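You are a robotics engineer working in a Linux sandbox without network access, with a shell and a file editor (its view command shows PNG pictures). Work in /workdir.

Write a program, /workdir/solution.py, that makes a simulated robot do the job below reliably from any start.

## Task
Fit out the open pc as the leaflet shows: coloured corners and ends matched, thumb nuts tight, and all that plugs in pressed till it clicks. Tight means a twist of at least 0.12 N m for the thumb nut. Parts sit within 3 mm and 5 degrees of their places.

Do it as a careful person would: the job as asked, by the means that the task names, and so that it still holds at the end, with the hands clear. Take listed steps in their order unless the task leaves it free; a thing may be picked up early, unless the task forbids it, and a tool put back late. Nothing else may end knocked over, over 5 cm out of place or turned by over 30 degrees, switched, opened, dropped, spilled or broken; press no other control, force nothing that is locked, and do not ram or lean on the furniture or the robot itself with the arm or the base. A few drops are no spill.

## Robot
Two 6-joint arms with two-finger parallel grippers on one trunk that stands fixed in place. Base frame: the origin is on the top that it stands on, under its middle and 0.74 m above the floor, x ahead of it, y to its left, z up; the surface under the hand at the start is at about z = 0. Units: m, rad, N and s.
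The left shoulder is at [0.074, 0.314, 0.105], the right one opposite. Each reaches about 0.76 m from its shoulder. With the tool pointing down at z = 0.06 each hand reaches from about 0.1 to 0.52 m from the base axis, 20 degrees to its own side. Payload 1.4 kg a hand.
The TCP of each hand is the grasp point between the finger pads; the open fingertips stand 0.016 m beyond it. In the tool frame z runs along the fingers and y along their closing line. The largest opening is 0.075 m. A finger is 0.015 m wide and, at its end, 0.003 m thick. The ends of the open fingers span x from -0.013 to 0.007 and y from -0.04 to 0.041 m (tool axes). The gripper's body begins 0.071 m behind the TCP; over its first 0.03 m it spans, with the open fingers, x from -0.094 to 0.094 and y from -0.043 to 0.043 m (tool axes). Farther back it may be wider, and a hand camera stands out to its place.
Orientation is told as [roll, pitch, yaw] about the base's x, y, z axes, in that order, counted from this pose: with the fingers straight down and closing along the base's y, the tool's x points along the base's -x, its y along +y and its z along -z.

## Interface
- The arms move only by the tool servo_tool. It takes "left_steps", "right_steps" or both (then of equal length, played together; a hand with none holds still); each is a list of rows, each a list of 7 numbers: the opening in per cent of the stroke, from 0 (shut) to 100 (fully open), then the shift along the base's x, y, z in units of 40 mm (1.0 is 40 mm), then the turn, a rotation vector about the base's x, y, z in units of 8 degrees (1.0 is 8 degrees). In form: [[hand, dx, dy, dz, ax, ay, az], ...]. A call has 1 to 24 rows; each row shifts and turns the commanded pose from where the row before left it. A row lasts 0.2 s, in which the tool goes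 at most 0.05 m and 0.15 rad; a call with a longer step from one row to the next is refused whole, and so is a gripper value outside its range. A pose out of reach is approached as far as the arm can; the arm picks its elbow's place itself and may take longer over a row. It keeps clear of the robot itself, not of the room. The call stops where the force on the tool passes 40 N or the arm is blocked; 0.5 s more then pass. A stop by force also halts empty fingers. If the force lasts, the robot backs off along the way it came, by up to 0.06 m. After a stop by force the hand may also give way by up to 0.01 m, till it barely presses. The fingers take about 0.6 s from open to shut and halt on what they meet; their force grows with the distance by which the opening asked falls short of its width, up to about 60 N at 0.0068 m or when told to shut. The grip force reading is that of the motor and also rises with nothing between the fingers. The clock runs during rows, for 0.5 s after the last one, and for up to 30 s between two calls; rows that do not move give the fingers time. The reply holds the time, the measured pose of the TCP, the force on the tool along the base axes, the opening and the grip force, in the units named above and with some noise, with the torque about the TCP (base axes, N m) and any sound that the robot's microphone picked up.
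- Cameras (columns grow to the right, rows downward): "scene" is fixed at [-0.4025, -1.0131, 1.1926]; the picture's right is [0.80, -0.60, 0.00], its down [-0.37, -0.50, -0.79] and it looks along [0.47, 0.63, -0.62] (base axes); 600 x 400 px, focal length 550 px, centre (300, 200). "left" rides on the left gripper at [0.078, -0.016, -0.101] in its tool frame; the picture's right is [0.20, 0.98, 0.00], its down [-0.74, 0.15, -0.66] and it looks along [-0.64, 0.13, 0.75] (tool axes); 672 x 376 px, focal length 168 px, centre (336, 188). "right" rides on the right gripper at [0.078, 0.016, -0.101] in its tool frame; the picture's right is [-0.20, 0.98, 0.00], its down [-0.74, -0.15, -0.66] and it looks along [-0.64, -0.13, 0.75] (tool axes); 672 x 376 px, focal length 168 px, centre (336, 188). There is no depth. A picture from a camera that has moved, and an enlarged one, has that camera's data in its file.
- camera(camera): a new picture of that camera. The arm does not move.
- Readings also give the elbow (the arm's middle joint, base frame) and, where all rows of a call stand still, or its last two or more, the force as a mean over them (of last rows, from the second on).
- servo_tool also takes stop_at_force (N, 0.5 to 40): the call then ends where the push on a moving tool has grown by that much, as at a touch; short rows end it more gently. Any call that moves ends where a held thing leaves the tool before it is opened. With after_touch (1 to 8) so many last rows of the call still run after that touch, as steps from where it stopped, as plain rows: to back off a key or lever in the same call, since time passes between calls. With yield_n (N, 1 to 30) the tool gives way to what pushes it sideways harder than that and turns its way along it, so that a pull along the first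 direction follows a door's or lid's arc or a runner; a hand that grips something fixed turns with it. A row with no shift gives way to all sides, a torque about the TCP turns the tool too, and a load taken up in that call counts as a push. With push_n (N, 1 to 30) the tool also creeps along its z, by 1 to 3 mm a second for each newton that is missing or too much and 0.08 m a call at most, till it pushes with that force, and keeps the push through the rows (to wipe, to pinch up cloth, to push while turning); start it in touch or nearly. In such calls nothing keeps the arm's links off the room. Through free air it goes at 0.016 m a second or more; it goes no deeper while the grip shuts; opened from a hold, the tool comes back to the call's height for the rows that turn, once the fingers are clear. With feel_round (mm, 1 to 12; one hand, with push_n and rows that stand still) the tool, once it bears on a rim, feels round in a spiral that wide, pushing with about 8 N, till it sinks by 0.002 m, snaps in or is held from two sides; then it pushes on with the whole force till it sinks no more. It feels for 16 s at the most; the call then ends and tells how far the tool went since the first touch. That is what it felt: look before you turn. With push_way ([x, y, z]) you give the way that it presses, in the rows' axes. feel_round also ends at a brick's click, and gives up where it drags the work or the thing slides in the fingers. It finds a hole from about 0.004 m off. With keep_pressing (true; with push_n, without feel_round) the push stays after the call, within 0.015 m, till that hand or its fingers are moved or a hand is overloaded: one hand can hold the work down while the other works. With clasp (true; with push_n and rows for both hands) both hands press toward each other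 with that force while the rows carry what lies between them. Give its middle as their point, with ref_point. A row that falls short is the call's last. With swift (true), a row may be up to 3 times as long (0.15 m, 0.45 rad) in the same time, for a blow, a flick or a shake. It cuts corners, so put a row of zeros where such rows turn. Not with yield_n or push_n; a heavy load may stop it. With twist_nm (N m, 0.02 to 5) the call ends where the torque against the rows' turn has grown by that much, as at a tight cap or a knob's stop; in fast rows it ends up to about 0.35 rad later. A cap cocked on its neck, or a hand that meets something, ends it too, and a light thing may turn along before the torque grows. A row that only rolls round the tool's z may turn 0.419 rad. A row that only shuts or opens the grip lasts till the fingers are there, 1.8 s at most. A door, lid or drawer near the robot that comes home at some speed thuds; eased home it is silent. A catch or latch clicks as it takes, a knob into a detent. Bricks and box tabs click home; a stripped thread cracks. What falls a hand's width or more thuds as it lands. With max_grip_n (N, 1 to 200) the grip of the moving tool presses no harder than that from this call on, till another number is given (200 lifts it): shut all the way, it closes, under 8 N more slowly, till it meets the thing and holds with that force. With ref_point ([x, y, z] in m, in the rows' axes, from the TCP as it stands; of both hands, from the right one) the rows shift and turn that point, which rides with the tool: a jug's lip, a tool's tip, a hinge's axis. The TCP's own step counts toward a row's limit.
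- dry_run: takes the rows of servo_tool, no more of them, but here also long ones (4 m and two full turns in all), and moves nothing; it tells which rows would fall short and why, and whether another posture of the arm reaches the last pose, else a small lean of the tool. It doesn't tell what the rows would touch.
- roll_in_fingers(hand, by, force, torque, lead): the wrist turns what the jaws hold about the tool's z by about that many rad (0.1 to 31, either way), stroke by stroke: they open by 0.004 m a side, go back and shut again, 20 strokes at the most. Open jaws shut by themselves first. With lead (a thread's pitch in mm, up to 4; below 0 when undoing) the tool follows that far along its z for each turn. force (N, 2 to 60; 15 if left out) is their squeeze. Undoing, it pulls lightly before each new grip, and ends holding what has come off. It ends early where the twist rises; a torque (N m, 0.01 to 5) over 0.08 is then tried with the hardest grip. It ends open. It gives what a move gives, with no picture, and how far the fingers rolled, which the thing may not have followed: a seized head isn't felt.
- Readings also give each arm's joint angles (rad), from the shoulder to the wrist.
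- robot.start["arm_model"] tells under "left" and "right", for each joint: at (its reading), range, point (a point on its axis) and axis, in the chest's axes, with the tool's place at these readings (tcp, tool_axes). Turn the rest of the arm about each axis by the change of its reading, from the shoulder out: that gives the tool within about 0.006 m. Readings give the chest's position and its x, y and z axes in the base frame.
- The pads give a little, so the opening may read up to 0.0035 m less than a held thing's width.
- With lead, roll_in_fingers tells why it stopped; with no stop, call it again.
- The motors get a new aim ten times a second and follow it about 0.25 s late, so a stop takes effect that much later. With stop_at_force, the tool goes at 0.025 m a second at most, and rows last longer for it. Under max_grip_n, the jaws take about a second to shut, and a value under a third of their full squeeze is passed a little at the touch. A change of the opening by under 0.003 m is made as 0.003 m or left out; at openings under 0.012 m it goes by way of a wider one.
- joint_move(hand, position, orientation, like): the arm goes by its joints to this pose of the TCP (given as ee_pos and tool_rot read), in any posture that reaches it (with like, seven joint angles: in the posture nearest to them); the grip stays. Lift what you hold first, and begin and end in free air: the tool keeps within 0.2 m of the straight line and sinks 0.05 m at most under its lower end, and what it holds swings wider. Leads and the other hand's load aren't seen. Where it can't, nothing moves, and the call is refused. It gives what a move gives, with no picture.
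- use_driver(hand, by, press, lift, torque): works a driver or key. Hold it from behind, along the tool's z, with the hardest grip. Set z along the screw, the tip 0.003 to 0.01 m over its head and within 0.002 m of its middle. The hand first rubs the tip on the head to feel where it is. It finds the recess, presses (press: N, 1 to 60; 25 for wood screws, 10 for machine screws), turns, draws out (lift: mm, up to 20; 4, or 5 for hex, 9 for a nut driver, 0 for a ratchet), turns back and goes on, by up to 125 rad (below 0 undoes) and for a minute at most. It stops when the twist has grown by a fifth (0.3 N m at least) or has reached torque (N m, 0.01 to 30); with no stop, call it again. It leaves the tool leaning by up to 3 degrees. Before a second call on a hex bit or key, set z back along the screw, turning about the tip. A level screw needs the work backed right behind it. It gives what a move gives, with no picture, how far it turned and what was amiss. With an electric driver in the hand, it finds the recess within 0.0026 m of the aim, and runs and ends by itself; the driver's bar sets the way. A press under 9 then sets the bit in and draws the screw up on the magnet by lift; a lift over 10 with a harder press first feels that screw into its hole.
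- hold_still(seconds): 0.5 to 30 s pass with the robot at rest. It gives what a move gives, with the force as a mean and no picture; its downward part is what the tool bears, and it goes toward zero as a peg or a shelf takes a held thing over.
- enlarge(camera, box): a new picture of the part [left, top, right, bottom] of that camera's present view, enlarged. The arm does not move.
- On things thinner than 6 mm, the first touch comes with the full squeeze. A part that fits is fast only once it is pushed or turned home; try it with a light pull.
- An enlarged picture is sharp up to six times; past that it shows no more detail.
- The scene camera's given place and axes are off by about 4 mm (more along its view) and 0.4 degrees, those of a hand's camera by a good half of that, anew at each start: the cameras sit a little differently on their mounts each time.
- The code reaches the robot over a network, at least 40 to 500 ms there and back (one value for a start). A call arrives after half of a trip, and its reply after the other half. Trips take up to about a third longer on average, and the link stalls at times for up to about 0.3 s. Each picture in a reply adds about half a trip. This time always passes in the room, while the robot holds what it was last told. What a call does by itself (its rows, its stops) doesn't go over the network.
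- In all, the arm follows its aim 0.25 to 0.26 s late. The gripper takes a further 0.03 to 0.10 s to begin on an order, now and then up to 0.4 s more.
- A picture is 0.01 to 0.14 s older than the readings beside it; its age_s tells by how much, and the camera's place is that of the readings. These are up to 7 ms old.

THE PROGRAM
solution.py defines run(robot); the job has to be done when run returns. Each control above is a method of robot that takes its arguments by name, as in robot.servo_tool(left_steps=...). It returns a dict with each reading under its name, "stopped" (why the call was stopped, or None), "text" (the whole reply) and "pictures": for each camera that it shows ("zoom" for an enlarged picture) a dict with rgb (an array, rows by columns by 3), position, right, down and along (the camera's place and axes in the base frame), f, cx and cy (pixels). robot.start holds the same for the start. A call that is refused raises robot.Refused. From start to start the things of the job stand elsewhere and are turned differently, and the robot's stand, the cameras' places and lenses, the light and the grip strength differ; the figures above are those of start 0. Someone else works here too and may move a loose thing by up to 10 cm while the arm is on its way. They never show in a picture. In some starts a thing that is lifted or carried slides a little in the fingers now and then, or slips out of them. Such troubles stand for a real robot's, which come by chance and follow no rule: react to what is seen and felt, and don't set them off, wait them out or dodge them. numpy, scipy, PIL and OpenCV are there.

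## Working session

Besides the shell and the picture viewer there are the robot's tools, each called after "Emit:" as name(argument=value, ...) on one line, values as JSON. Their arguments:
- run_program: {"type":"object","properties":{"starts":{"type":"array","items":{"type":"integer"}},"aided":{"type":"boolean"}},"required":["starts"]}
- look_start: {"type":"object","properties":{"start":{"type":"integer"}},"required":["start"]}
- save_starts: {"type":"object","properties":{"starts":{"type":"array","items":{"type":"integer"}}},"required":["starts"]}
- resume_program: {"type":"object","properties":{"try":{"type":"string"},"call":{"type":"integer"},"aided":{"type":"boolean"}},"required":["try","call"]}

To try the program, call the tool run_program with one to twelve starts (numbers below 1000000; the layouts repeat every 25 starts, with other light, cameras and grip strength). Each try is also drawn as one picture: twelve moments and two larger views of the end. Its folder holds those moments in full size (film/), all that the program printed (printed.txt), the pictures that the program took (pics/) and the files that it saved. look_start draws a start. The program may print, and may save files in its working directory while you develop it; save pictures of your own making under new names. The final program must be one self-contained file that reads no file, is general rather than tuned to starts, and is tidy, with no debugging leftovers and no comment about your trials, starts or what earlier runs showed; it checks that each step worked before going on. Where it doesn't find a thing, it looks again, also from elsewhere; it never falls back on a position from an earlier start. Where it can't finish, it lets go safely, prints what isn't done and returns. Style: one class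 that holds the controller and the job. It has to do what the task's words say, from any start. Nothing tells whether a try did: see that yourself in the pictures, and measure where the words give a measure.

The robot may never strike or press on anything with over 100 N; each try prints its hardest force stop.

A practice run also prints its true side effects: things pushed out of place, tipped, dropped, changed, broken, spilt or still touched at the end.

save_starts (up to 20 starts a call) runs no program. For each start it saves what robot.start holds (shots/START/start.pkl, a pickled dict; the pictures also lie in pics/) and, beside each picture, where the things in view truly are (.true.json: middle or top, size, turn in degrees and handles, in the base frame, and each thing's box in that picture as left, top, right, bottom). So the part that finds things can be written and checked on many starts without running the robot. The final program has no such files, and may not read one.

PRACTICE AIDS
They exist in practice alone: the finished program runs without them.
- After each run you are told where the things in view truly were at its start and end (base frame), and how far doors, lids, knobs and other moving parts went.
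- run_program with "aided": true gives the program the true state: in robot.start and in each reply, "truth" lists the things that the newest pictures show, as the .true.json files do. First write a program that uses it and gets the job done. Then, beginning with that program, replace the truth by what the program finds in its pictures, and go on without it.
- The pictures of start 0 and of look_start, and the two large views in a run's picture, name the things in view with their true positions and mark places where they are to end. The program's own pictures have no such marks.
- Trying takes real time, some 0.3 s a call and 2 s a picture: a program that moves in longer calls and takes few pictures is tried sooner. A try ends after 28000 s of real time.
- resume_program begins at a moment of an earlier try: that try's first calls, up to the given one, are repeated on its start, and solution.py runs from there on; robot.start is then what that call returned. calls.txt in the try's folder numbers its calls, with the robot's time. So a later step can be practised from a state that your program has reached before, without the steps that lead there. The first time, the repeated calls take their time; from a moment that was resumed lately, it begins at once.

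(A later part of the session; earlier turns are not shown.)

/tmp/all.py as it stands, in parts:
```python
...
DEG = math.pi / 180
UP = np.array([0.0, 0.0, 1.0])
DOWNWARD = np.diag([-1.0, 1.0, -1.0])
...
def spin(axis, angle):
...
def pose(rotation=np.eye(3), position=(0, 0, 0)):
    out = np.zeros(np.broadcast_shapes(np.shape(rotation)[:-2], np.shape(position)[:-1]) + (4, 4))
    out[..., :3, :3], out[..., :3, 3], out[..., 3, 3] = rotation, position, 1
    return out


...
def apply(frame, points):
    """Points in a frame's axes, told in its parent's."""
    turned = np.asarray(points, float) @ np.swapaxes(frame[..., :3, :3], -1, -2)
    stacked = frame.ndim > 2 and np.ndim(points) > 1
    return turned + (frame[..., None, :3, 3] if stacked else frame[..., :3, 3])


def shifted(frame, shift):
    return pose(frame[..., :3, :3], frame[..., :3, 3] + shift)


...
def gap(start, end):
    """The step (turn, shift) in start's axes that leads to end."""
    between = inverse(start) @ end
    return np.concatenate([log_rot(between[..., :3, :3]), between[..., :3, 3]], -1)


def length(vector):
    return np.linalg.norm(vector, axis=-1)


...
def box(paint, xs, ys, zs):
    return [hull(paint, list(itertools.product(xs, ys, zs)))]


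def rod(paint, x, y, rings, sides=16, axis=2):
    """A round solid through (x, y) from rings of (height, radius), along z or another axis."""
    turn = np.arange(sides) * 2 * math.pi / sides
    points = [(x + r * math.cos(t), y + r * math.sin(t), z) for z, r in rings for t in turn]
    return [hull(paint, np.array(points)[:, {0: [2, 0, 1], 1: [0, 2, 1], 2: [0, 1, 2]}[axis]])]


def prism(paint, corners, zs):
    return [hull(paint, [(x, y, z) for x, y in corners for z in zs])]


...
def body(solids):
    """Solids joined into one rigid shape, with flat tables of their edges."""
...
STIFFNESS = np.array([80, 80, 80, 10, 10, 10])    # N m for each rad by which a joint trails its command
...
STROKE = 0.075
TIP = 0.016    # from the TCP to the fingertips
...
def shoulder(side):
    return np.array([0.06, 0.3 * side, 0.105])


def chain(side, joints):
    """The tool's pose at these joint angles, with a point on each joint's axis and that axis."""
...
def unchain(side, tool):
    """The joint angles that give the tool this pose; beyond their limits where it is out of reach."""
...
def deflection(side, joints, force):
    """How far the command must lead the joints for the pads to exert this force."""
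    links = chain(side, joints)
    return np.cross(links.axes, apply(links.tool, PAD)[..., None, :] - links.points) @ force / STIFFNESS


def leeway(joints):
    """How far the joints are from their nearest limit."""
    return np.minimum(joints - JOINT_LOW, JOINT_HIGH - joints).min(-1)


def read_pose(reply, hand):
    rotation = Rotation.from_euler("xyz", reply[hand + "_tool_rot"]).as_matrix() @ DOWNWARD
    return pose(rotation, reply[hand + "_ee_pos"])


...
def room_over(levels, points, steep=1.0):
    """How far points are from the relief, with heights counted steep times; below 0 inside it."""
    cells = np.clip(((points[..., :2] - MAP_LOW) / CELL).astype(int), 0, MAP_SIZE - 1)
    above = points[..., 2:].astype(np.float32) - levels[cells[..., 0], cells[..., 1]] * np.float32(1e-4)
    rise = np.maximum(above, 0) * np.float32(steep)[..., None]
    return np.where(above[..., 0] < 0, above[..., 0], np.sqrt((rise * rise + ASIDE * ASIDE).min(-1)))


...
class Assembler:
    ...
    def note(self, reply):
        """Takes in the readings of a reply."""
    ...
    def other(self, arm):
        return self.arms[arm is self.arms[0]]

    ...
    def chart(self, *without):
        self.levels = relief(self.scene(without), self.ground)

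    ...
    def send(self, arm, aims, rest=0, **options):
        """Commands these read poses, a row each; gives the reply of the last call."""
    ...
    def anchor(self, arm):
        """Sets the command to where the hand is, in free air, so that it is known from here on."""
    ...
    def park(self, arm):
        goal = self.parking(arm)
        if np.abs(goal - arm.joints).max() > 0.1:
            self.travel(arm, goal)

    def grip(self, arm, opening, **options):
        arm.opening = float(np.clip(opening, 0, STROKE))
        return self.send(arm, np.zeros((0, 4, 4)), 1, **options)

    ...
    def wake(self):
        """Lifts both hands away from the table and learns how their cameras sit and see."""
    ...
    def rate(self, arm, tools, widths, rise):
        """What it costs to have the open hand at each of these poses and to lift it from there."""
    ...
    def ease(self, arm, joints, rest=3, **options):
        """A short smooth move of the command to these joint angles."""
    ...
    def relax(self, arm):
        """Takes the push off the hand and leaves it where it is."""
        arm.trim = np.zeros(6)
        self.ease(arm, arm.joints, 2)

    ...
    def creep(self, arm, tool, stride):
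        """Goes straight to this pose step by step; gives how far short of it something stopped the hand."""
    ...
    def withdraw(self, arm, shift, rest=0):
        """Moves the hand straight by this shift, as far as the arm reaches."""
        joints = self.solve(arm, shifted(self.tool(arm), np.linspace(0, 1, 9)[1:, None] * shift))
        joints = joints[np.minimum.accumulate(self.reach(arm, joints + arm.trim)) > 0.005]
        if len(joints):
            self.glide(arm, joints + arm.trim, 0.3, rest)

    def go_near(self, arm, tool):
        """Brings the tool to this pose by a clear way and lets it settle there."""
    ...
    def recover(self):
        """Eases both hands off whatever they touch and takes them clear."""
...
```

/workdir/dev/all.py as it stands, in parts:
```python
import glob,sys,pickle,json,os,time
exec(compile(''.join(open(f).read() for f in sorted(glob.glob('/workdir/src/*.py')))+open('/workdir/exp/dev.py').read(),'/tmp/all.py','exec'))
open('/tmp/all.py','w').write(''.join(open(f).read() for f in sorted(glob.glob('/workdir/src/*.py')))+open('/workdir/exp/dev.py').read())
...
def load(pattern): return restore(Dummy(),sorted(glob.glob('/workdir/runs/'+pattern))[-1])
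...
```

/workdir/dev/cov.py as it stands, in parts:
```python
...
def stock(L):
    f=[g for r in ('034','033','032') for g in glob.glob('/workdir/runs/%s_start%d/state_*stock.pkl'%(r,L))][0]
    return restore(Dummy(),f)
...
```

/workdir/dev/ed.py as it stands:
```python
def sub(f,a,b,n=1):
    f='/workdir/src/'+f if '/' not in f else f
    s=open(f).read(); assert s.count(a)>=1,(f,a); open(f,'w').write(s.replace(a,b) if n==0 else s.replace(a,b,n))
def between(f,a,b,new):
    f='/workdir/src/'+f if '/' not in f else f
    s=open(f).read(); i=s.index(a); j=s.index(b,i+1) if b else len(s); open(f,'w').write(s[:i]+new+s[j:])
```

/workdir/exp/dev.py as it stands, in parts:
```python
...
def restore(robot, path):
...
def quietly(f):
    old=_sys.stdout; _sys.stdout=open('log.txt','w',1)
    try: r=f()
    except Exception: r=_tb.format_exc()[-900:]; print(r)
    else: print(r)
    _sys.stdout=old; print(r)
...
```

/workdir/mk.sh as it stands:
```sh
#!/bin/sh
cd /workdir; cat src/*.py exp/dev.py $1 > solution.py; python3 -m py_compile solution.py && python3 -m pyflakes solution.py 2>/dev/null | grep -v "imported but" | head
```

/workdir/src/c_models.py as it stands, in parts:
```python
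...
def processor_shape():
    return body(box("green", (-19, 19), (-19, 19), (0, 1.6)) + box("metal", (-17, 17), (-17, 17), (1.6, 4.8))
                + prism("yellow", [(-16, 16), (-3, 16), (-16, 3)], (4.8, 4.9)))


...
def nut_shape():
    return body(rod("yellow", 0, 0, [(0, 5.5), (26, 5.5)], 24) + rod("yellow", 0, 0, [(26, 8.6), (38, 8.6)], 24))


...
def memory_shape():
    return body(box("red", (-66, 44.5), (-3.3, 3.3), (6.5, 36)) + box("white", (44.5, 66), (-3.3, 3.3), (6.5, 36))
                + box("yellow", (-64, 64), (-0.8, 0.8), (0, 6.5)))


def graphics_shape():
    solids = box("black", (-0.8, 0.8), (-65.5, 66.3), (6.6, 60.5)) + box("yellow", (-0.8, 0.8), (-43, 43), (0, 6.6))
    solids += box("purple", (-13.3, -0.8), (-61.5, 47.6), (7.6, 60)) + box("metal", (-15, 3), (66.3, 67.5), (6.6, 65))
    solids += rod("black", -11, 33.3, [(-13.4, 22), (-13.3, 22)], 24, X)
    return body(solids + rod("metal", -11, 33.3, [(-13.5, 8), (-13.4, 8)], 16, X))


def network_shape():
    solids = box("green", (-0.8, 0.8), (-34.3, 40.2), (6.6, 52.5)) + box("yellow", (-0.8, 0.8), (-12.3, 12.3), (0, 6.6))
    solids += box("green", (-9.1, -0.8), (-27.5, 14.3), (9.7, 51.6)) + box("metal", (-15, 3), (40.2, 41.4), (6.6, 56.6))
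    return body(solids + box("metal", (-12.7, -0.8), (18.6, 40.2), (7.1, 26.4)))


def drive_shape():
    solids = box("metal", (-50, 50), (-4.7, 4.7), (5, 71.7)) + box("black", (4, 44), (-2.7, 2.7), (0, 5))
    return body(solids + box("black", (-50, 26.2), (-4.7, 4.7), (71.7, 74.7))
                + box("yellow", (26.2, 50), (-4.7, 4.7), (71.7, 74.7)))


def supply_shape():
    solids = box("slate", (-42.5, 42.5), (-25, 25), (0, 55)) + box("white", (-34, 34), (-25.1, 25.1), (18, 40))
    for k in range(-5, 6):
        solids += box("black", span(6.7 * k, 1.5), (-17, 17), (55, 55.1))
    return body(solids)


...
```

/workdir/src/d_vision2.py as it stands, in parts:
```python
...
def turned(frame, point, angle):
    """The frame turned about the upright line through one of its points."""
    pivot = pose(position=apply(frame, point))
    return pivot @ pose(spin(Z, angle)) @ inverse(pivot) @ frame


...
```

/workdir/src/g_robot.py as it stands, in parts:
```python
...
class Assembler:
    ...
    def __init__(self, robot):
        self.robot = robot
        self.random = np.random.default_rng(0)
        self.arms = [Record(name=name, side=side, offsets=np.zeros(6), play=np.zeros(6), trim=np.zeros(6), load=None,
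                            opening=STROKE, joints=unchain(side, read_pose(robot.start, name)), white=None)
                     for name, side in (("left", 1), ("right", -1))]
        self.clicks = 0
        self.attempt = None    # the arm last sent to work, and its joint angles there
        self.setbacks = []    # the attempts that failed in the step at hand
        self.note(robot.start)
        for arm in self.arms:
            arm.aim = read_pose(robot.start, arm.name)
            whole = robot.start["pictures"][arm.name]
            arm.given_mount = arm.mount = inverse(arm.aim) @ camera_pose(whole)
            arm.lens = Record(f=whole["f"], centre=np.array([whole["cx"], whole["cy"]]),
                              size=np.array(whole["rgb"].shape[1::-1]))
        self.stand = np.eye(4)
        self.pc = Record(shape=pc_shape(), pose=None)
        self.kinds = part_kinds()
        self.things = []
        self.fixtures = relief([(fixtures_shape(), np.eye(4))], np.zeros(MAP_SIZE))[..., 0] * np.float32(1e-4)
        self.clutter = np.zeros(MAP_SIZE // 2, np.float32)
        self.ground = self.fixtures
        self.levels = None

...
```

View /tmp/b.png

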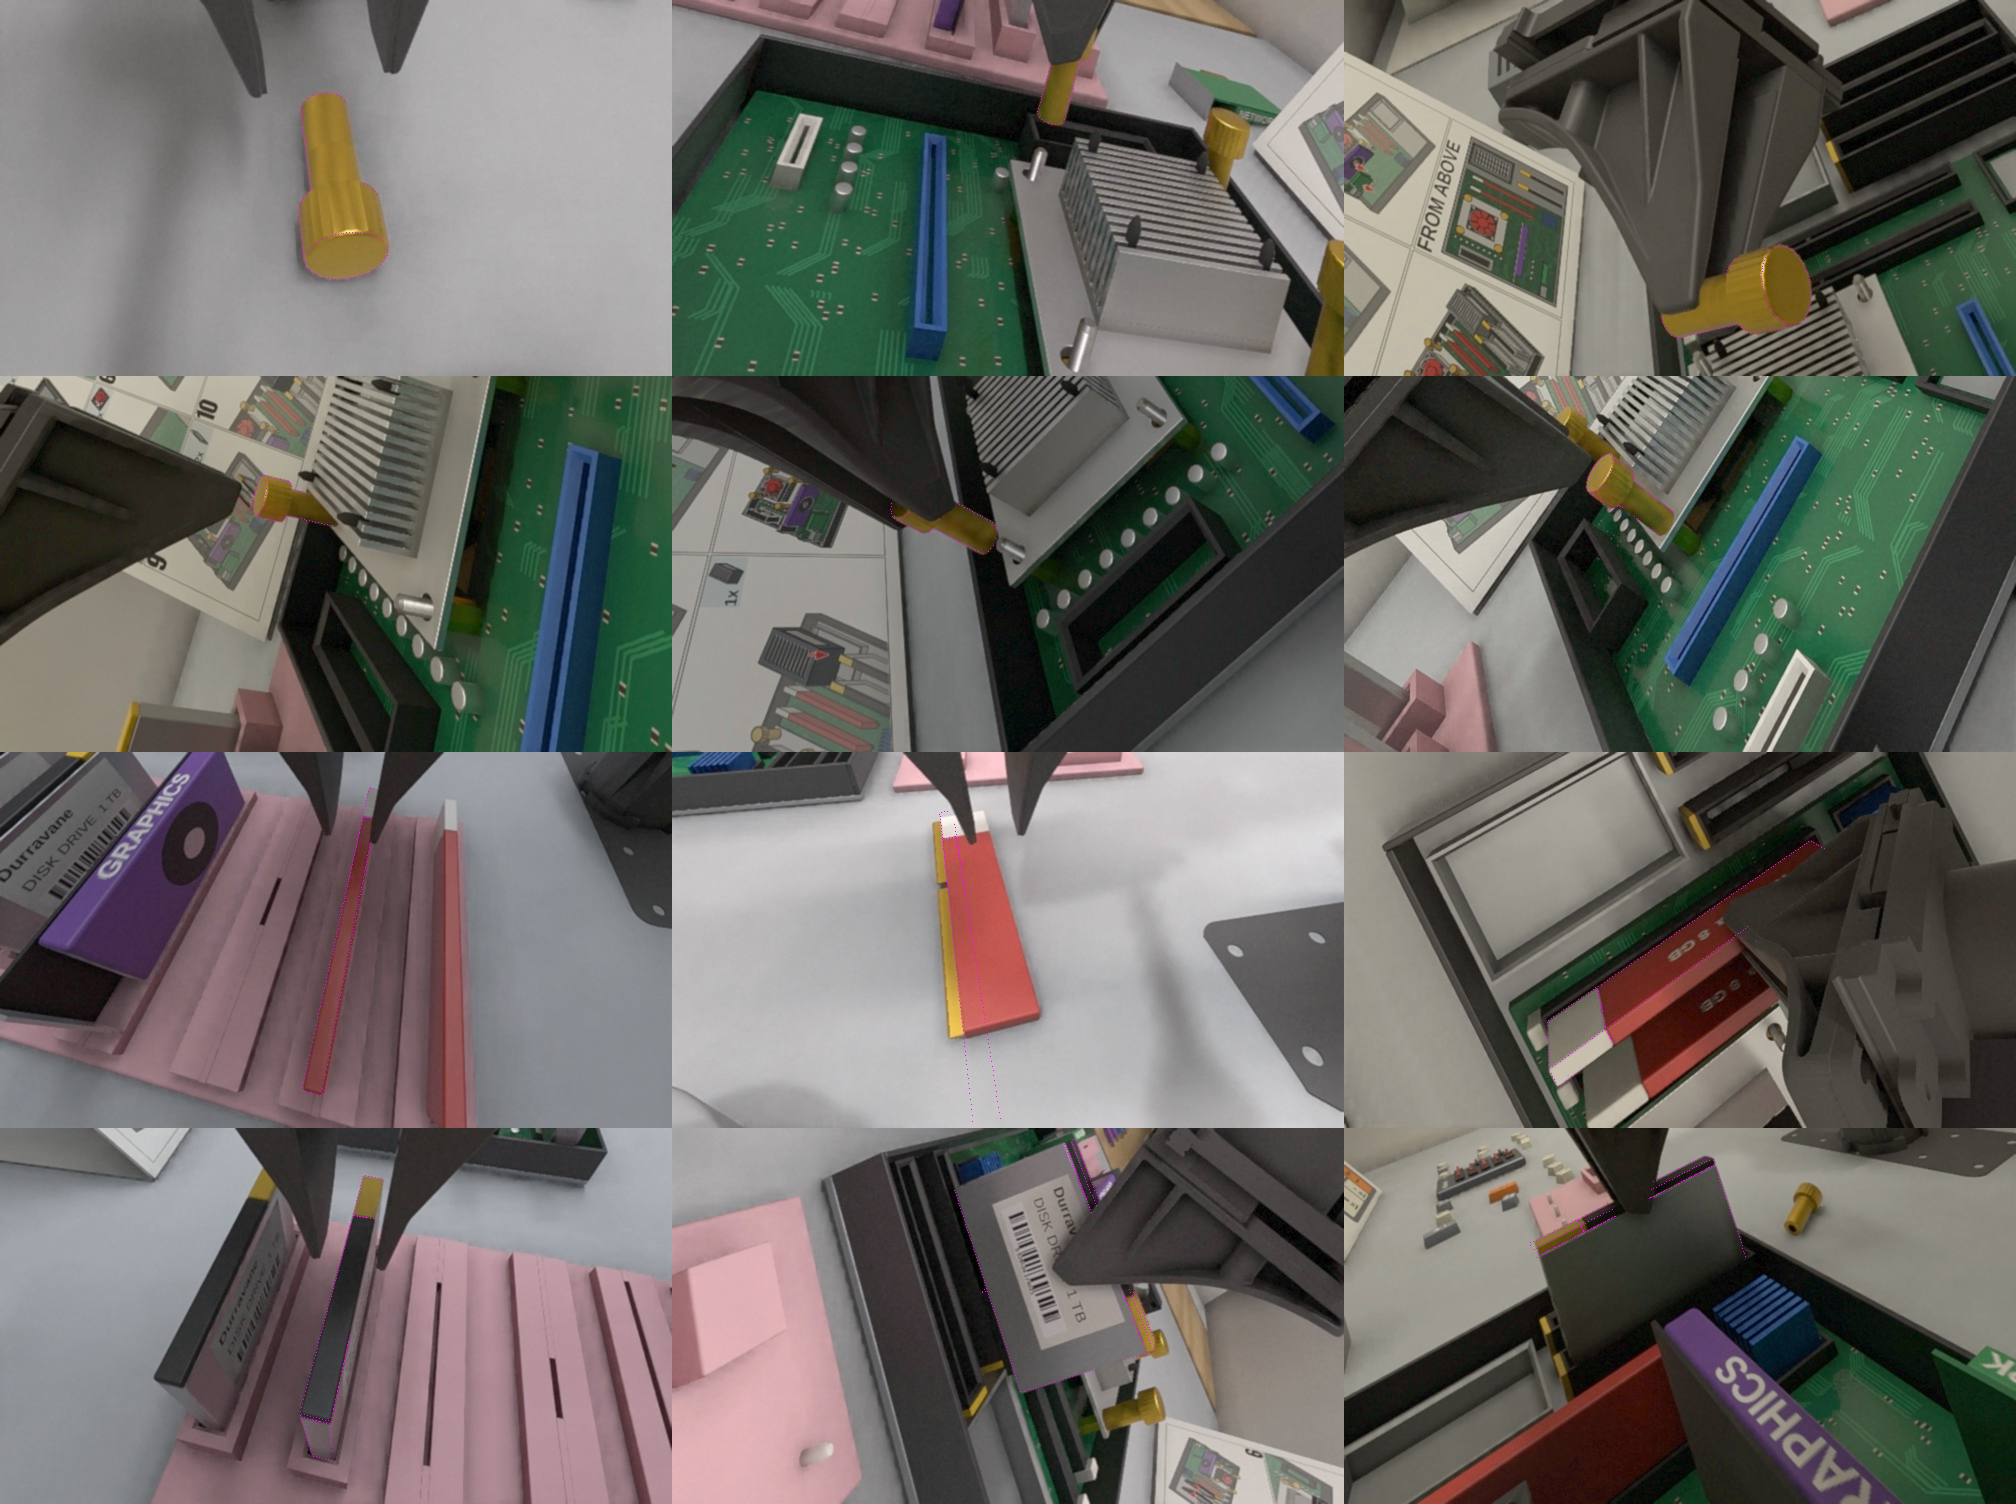

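```bash
cd /workdir; python3 - <<'E'
exec(open('dev/ed.py').read())
sub('c_models.py','''box("green", (-19, 19), (-19, 19), (0, 1.6)) + box("metal", (-17, 17), (-17, 17), (1.6, 4.8))
                + prism("yellow", [(-16, 16), (-3, 16), (-16, 3)], (4.8, 4.9)))''','''box("green", (-18.8, 18.8), (-18.8, 18.8), (0, 2)) + box("metal", (-17.4, 17.4), (-17.4, 17.4), (2, 4.7))
                + prism("yellow", [(-16.6, 16.6), (-3.4, 16.6), (-16.6, 3.4)], (4.7, 4.8)))''')
sub('c_models.py','[(0, 5.5), (26, 5.5)], 24) + rod("yellow", 0, 0, [(26, 8.6), (38, 8.6)], 24)','[(0, 5.4), (26.1, 5.4)], 24) + rod("yellow", 0, 0, [(26.1, 8.3), (38, 8.3)], 24)')
sub('c_models.py','''box("red", (-66, 44.5), (-3.3, 3.3), (6.5, 36)) + box("white", (44.5, 66), (-3.3, 3.3), (6.5, 36))
                + box("yellow", (-64, 64), (-0.8, 0.8), (0, 6.5)))''','''box("red", (-66, 44.2), (-3.3, 3.3), (6.1, 35.5)) + box("white", (44.2, 66), (-3.5, 3.5), (6.1, 35.5))
                + box("yellow", (-65.7, 65.7), (-0.8, 0.8), (0, 6.1)))''')
between('c_models.py','def graphics_shape','def supply_shape','''def graphics_shape():
    solids = box("black", (-0.8, 0.8), (-66, 66.5), (6.7, 61)) + box("yellow", (-0.8, 0.8), (-42.7, 42.7), (0, 6.7))
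    solids += box("purple", (-13.4, -0.8), (-61.3, 48.1), (7.5, 60.2)) + box("metal", (-14.8, 3.3), (66.5, 67.7), (6.7, 64.7))
    solids += rod("black", -11.4, 33.5, [(-13.5, 22.1), (-13.4, 22.1)], 24, X)
    return body(solids + rod("metal", -11.4, 33.5, [(-13.6, 8.2), (-13.5, 8.2)], 16, X))


def network_shape():
    solids = box("green", (-0.8, 0.8), (-34.9, 40.3), (6.7, 52.8)) + box("yellow", (-0.8, 0.8), (-12.3, 12.3), (0, 6.7))
    solids += box("green", (-9.2, -0.8), (-26.8, 13.7), (8.7, 52.1)) + box("metal", (-14.8, 3.3), (40.3, 41.5), (6.7, 56.7))
    return body(solids + box("metal", (-12.4, -0.8), (18.3, 40.3), (7, 26.4)))


def drive_shape():
    solids = box("metal", (-49.9, 49.9), (-4.7, 4.7), (4.8, 70.6)) + box("black", (3, 43), (-2.8, 2.8), (0, 4.8))
    return body(solids + box("black", (-49.9, 26.1), (-4.7, 4.7), (70.6, 74.1))
                + box("yellow", (26.1, 49.9), (-4.7, 4.7), (70.6, 74.1)))


''')
E
cat >> exp/dev.py <<'E'
def quick(robot):
    """The stock of an earlier run of this very start, found by the arms' first readings."""
    key=str(np.round(np.r_[robot.start['left_ee_pos'],robot.start['right_ee_pos'],robot.start['pictures']['scene']['position']],3))
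    return key
def known(robot):
    import json
    pos=np.array(robot.start['pictures']['scene']['position'])
    table=json.load(open('/workdir/dev/starts.json'))
    L=min(table,key=lambda k:length(np.array(table[k])-pos)); assert length(np.array(table[L])-pos)<2e-4,'unknown start'
    f=sorted(_gl.glob('/workdir/runs/*_start%s/state_*stock.pkl'%L))[-1]
    a=restore(robot,f); a.robot.n=0; a.start_no=int(L)
    keep=[(arm.given_mount,arm.mount) for arm in a.arms]; a.note(robot.start)
    for arm in a.arms: arm.aim=read_pose(robot.start,arm.name); arm.opening=STROKE
    a.wake()
    for arm,(g,m) in zip(a.arms,keep): arm.given_mount,arm.mount=g,m
    return a
E
python3 - <<'E'
import json,glob,pickle,numpy as np
T={}
for L in range(20):
    T[L]=list(map(float,pickle.load(open(f'/workdir/shots/{L}/start.pkl','rb'))['pictures']['scene']['position']))
json.dump(T,open('/workdir/dev/starts.json','w')); P=np.array(list(T.values())); D=np.linalg.norm(P[:,None]-P,axis=2)+np.eye(20); print(D.min(),P[0])
s=open('/workdir/exp/dev.py').read(); i=s.index('def quick'); j=s.index('def known'); open('/workdir/exp/dev.py','w').write(s[:i]+s[j:])
E
cat > exp/p1.py <<'E'

def lead_from_force(arm):
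    links=chain(arm.side,arm.joints)
    return (np.cross(links.axes,links.tool[:3,3]-links.points)@arm.force+links.axes@arm.torque)/-STIFFNESS
def probe(robot):
    a=known(robot); rnd=np.random.default_rng(a.start_no); out=[]
    np.set_printoptions(precision=0)
    for trial in range(4):
        arm=a.arms[trial%2]; a.chart(); a.park(a.other(arm)); a.grip(arm,0.0)
        for _ in range(3000):
            r=rnd.uniform(.25,.5); h=rnd.uniform(-1.2,1.2); tilt=rnd.uniform(-.3,.6); roll=rnd.uniform(-2,2); side=rnd.uniform(-.3,.3)
            turn=spin(Z,h); tool=pose(turn@spin(Y,-tilt)@spin(X,side)@spin(Z,roll)@DOWNWARD,shoulder(arm.side)*[1,1,0]+turn@[r,0,0])
            tool=shifted(tool,(0.004-apply(tool,[0,0,TIP])[Z])*UP)
            if room_over(a.levels,apply(tool,[0,0,TIP])[None]+[0,0,.002],20)[0]>.03 and np.isfinite(a.rate(arm,shifted(tool,.003*UP)[None],np.zeros(1),.04))[0]: break
        try:
            a.go_near(arm,shifted(tool,.03*UP)); a.creep(arm,shifted(tool,-.012*UP),.005); a.relax(arm)
            joints=arm.joints; print('trial r %.2f tilt %.0f roll %.0f side %.0f'%(r,tilt/DEG,roll/DEG,side/DEG))
            for force in range(12,60,3):
                goal=joints+deflection(arm.side,joints,-force*UP); before=arm.aim
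                try: reply=a.ease(arm,goal,2,max_grip_n=200)
                except Trouble as t: print('  short',force,t,'leeway %.0f'%(leeway(goal)*1e3)); break
                g=gap(chain(arm.side,arm.joints).tool,chain(arm.side,goal).tool)
                print('  ',force,'F',arm.force,'lead',(goal-arm.joints)*1e3,'est',lead_from_force(arm)*1e3,'cart %.0f rot %.0f'%(length(g[3:])*1e3,length(g[:3])*1e3),(reply['stopped'] or '')[:70])
                if reply['stopped']:
                    g=gap(chain(arm.side,joints).tool,chain(arm.side,goal).tool); out.append('%d %s cart %.0f rot %.0f j %s'%(force,reply['stopped'][28:45],length(g[3:])*1e3,length(g[:3])*1e3,(goal-joints)*1e3)); break
            a.relax(arm); a.withdraw(arm,.05*UP,3)
            print('  free: lead',(unchain(arm.side,arm.aim)-arm.joints)*1e3,'est',lead_from_force(arm)*1e3,'aim-here',(arm.aim-chain(arm.side,arm.joints).tool)[:3,3]*1e3)
            a.anchor(arm); a.send(arm,np.zeros((0,4,4)),3)
            print('  anchored: lead',(unchain(arm.side,arm.aim)-arm.joints)*1e3,'est',lead_from_force(arm)*1e3)
        except (Trouble,robot.Refused) as t: print('trouble',t); a.recover()
    return ' | '.join(out)
def run(robot):
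    quietly(lambda: probe(robot))
E
./mk.sh exp/p1.py
```

```text
0.07300171230868492 [-0.4025 -1.0131  1.1926]
```

Emit:
run_program(starts=[3,7,10,16])

```text
start 3: the program ran to its end; ended at 262 s after 128 calls; force stops 2, the hardest at 41 N; side effects: none; picture: runs/035_start3/film.png
truly, at the start (base frame, m): processor middle [0.252, -0.049, 0.023], turned -93.0 degrees; large heat sink middle [0.415, -0.079, 0.018], turned -102.0 degrees; white case fan middle [0.242, -0.154, 0.036], turned -93.0 degrees; power supply middle [0.619, -0.14, 0.028], turned 2.0 degrees; thumb nut middle [0.307, -0.214, 0.012], turned -130.0 degrees; thumb nut middle [0.17, -0.036, 0.008], turned -68.0 degrees; thumb nut middle [0.145, -0.172, 0.008], turned 17.0 degrees; thumb nut middle [0.204, -0.271, 0.008], turned 94.0 degrees; red cooler fan middle [0.123, 0.119, 0.008], turned -161.0 degrees; small heat sink middle [0.384, -0.201, 0.01], turned -121.0 degrees; memory module middle [0.307, 0.491, 0.029], turned -87.0 degrees; memory module middle [0.351, 0.493, 0.029], turned -87.0 degrees; graphics card middle [0.236, 0.392, 0.008], turned -14.0 degrees; network card middle [0.181, 0.483, 0.006], turned 180.0 degrees; disk drive middle [0.494, 0.501, 0.046], turned -87.0 degrees; disk drive middle [0.54, 0.504, 0.046], turned -87.0 degrees
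truly, at the end (base frame, m): processor middle [0.252, -0.049, 0.023], turned -93.0 degrees; large heat sink middle [0.415, -0.079, 0.018], turned -102.0 degrees; white case fan middle [0.242, -0.154, 0.036], turned -93.0 degrees; power supply middle [0.619, -0.14, 0.028], turned 2.0 degrees; thumb nut middle [0.307, -0.214, 0.012], turned -130.0 degrees; thumb nut middle [0.17, -0.036, 0.008], turned -68.0 degrees; thumb nut middle [0.145, -0.172, 0.008], turned 17.0 degrees; thumb nut middle [0.204, -0.271, 0.008], turned 94.0 degrees; red cooler fan middle [0.123, 0.119, 0.008], turned -161.0 degrees; small heat sink middle [0.384, -0.201, 0.01], turned -121.0 degrees; memory module middle [0.307, 0.491, 0.029], turned -87.0 degrees; memory module middle [0.351, 0.493, 0.029], turned -87.0 degrees; graphics card middle [0.236, 0.392, 0.008], turned -14.0 degrees; network card middle [0.181, 0.483, 0.006], turned 180.0 degrees; disk drive middle [0.494, 0.501, 0.046], turned -87.0 degrees; disk drive middle [0.54, 0.504, 0.046], turned -87.0 degrees
45 : the force on th cart 90 rot 236 j [   0.  165.  110. -163.  206.  -37.] | 45 ): the force on t cart 105 rot 354 j [  0. 167. 124. -42. 250. -31.] | 36 : the arm was blo cart 122 rot 271 j [  0. 203. 108. -42.  35.   5.] | 45 ): the arm was bl cart 190 rot 702 j [  0. 206. 170. 323.  22.  17.]

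start 7: the program ran to its end; ended at 244 s after 130 calls; force stops 3, the hardest at 41 N; side effects: none; picture: runs/035_start7/film.png
truly, at the start (base frame, m): processor middle [0.233, -0.183, 0.023], turned -91.0 degrees; large heat sink middle [0.41, -0.173, 0.018], turned -89.0 degrees; white case fan middle [0.228, -0.289, 0.036], turned -91.0 degrees; power supply middle [0.499, -0.144, 0.028], turned -1.0 degrees; thumb nut middle [0.473, -0.292, 0.008], turned 169.0 degrees; thumb nut middle [0.389, -0.315, 0.008], turned 65.0 degrees; thumb nut middle [0.218, 0.016, 0.008], turned 81.0 degrees; thumb nut middle [0.555, -0.255, 0.008], turned 145.0 degrees; red cooler fan middle [0.03, -0.161, 0.008], turned -100.0 degrees; small heat sink middle [0.652, -0.289, 0.01], turned 68.0 degrees; memory module middle [0.229, 0.372, 0.029], turned -85.0 degrees; memory module middle [0.273, 0.376, 0.029], turned -85.0 degrees; graphics card middle [0.452, 0.276, 0.008], turned 15.0 degrees; network card middle [0.176, 0.371, 0.011], turned -22.0 degrees; disk drive middle [0.416, 0.388, 0.046], turned -85.0 degrees; disk drive middle [0.462, 0.391, 0.046], turned -85.0 degrees
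truly, at the end (base frame, m): processor middle [0.233, -0.183, 0.023], turned -91.0 degrees; large heat sink middle [0.41, -0.173, 0.018], turned -89.0 degrees; white case fan middle [0.228, -0.289, 0.036], turned -91.0 degrees; power supply middle [0.499, -0.144, 0.028], turned -1.0 degrees; thumb nut middle [0.473, -0.292, 0.008], turned 169.0 degrees; thumb nut middle [0.389, -0.315, 0.008], turned 65.0 degrees; thumb nut middle [0.229, 0.114, 0.008], turned -162.0 degrees; thumb nut middle [0.555, -0.255, 0.008], turned 145.0 degrees; red cooler fan middle [0.03, -0.161, 0.008], turned -100.0 degrees; small heat sink middle [0.652, -0.289, 0.01], turned 68.0 degrees; memory module middle [0.229, 0.372, 0.029], turned -85.0 degrees; memory module middle [0.273, 0.376, 0.029], turned -85.0 degrees; graphics card middle [0.452, 0.276, 0.008], turned 15.0 degrees; network card middle [0.176, 0.371, 0.011], turned -22.0 degrees; disk drive middle [0.416, 0.388, 0.046], turned -85.0 degrees; disk drive middle [0.462, 0.391, 0.046], turned -85.0 degrees
45 : the force on th cart 92 rot 215 j [   0.  135.   79. -406.  -25.  -63.] | 48 ): the force on t cart 105 rot 205 j [   0.  204.  125. -155.  109.   14.] | 45 : the force on th cart 137 rot 464 j [  0. 198. 146. 110. -74.  20.] | 36 ): the arm was bl cart 185 rot 687 j [  0. 134. 146. 385. 180. -77.]

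start 10: the program ran to its end; ended at 285 s after 127 calls; force stops 1, the hardest at 41 N; side effects: none; picture: runs/035_start10/film.png
truly, at the start (base frame, m): processor middle [0.261, -0.054, 0.023], turned -90.0 degrees; large heat sink middle [0.405, -0.037, 0.018], turned -88.0 degrees; white case fan middle [0.257, -0.16, 0.036], turned -90.0 degrees; power supply middle [0.503, -0.06, 0.028], turned 0.0 degrees; thumb nut middle [0.368, -0.126, 0.008], turned -108.0 degrees; thumb nut middle [0.1, -0.12, 0.008], turned 43.0 degrees; thumb nut middle [0.157, 0.08, 0.008], turned 75.0 degrees; thumb nut middle [0.178, -0.029, 0.008], turned -91.0 degrees; red cooler fan middle [0.41, -0.219, 0.008], turned 70.0 degrees; small heat sink middle [0.427, -0.134, 0.01], turned -43.0 degrees; memory module middle [0.147, 0.48, 0.029], turned -100.0 degrees; memory module middle [0.19, 0.472, 0.029], turned -100.0 degrees; graphics card middle [0.284, 0.455, 0.043], turned -100.0 degrees; network card middle [0.428, 0.459, 0.01], turned -87.0 degrees; disk drive middle [0.332, 0.446, 0.046], turned -100.0 degrees; disk drive middle [0.377, 0.438, 0.046], turned -100.0 degrees
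truly, at the end (base frame, m): large heat sink middle [0.405, -0.037, 0.018], turned -88.0 degrees; white case fan middle [0.257, -0.16, 0.036], turned -90.0 degrees; power supply middle [0.503, -0.06, 0.028], turned 0.0 degrees; thumb nut middle [0.368, -0.126, 0.008], turned -108.0 degrees; thumb nut middle [0.1, -0.12, 0.008], turned 43.0 degrees; thumb nut middle [0.157, 0.08, 0.008], turned 75.0 degrees; thumb nut middle [0.178, -0.029, 0.008], turned -91.0 degrees; red cooler fan middle [0.41, -0.219, 0.008], turned 70.0 degrees; small heat sink middle [0.427, -0.134, 0.01], turned -43.0 degrees; memory module middle [0.147, 0.48, 0.029], turned -100.0 degrees; memory module middle [0.19, 0.472, 0.029], turned -100.0 degrees; graphics card middle [0.284, 0.455, 0.043], turned -100.0 degrees; network card middle [0.428, 0.459, 0.01], turned -87.0 degrees; disk drive middle [0.332, 0.446, 0.046], turned -100.0 degrees; disk drive middle [0.377, 0.438, 0.046], turned -100.0 degrees; pegged foam holder middle [0.283, -0.11, 0.01], turned -90.0 degrees
36 : the arm was blo cart 123 rot 302 j [   0.  196.  107.  -50. -165.    1.] | 42 ): the arm was bl cart 209 rot 763 j [  0. 200. 167. 393.  19. -26.] | 45 : the force on th cart 141 rot 365 j [   0.  179.   79. -459. -306.    0.] | 39 ): the arm was bl cart 154 rot 537 j [   0.  188.  138.  193. -138.   42.]

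start 16: the program ran to its end; ended at 244 s after 127 calls; force stops 2, the hardest at 42 N; side effects: none; picture: runs/035_start16/film.png
truly, at the start (base frame, m): processor middle [0.272, 0.167, 0.023], turned -91.0 degrees; large heat sink middle [0.428, 0.149, 0.018], turned -95.0 degrees; white case fan middle [0.267, 0.061, 0.036], turned -91.0 degrees; power supply middle [0.637, 0.058, 0.028], turned -36.0 degrees; thumb nut middle [0.172, 0.45, 0.008], turned -118.0 degrees; thumb nut middle [0.018, 0.134, 0.008], turned 142.0 degrees; thumb nut middle [0.181, 0.167, 0.008], turned 89.0 degrees; red cooler fan middle [0.39, 0.004, 0.008], turned -94.0 degrees; small heat sink middle [0.558, 0.076, 0.01], turned -75.0 degrees; memory module middle [0.249, 0.642, 0.029], turned -89.0 degrees; memory module middle [0.292, 0.643, 0.029], turned -89.0 degrees; graphics card middle [0.16, 0.511, 0.008], turned 3.0 degrees; network card middle [0.17, 0.665, 0.006], turned -163.0 degrees; disk drive middle [0.436, 0.645, 0.046], turned -89.0 degrees; disk drive middle [0.482, 0.646, 0.046], turned -89.0 degrees; number pad middle [0.366, -0.29, 0.008], turned -90.0 degrees
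truly, at the end (base frame, m): processor middle [0.272, 0.167, 0.023], turned -91.0 degrees; large heat sink middle [0.428, 0.149, 0.018], turned -95.0 degrees; white case fan middle [0.267, 0.061, 0.036], turned -91.0 degrees; power supply middle [0.637, 0.058, 0.028], turned -36.0 degrees; thumb nut middle [0.172, 0.45, 0.008], turned -118.0 degrees; thumb nut middle [0.093, 0.101, 0.008], turned 174.0 degrees; thumb nut middle [0.018, 0.134, 0.008], turned 142.0 degrees; thumb nut middle [0.181, 0.167, 0.008], turned 89.0 degrees; red cooler fan middle [0.39, 0.004, 0.008], turned -94.0 degrees; small heat sink middle [0.558, 0.076, 0.01], turned -75.0 degrees; memory module middle [0.249, 0.642, 0.029], turned -89.0 degrees; memory module middle [0.292, 0.643, 0.029], turned -89.0 degrees; graphics card middle [0.16, 0.511, 0.008], turned 3.0 degrees; network card middle [0.17, 0.665, 0.006], turned -163.0 degrees; disk drive middle [0.436, 0.645, 0.046], turned -89.0 degrees; disk drive middle [0.482, 0.646, 0.046], turned -89.0 degrees
36 : the arm was blo cart 137 rot 361 j [  0. 211. 116.  23. 100. -26.] | 45 ): the force on t cart 95 rot 398 j [   0.  118.  105. -133.  388.    6.] | 42 : the arm was blo cart 147 rot 508 j [   0.  192.  131.   80. -318.   74.] | 45 ): the force on t cart 155 rot 577 j [  0. 159. 159. 254.  89. -18.]
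```

```bash
cd /workdir && wc -l src/*.py && ls exp dev runs | head -150
```

```text
    98 src/a_head.py
    90 src/b_solids.py
   208 src/c_models.py
   237 src/d_vision.py
   311 src/d_vision2.py
   199 src/e_arm.py
    44 src/f_map.py
    23 src/f_plan.py
   258 src/g_robot.py
   146 src/h_calib.py
    98 src/i_find.py
   144 src/j_plan.py
    84 src/k_work.py
   125 src/l_look.py
   176 src/m_hand.py
   104 src/n_job.py
  2345 total
dev:
all.py
ba.py
base.py
cov.py
det.py
ed.py
ff.py
fr.py
fr2.py
kin1.py
kin2.py
kin3.py
kin4.py
kin5.py
kin6.py
lg.sh
lib.py
mont.py
paint.py
pc_cams.pkl
pc_cams2.pkl
pf.py
pf2.py
pf3.py
pick.py
refit.py
reg.py
sec.sh
sh.py
starts.json
sv.py
t.py
tab.py
views.py
why.py

exp:
dev.py
e1.py
e2.py
e3.py
e4.py
e5.py
e6.py
e7.py
e8.py
e9.py
full.py
p1.py
r1.py
r2.py
s1.py
s2.py
stock.py

runs:
002_start1
003_start0
004_start0
005_start0
006_start0
007_start0
008_start0
009_start0
009_start2
009_start5
010_start13
010_start6
010_start8
011_start8
012_start14
013_start0
013_start1
013_start12
013_start18
013_start3
013_start8
014_start0
015_start0
015_start1
016_start0
017_start0
017_start1
018_start11
019_start0
019_start1
019_start11
019_start3
020_start1
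020_start11
020_start12
020_start17
020_start2
020_start7
021_start11
022_start11
023_start11
024_start11
025_start11
026_start11
027_start11
028_start11
029_start11
030_start11
031_start11
032_start0
032_start1
032_start4
032_start5
032_start6
032_start8
033_start10
033_start11
033_start13
033_start14
033_start15
033_start16
033_start2
033_start3
033_start7
033_start9
034_start12
034_start17
034_start18
034_start19
035_start10
035_start16
035_start3
035_start7
```

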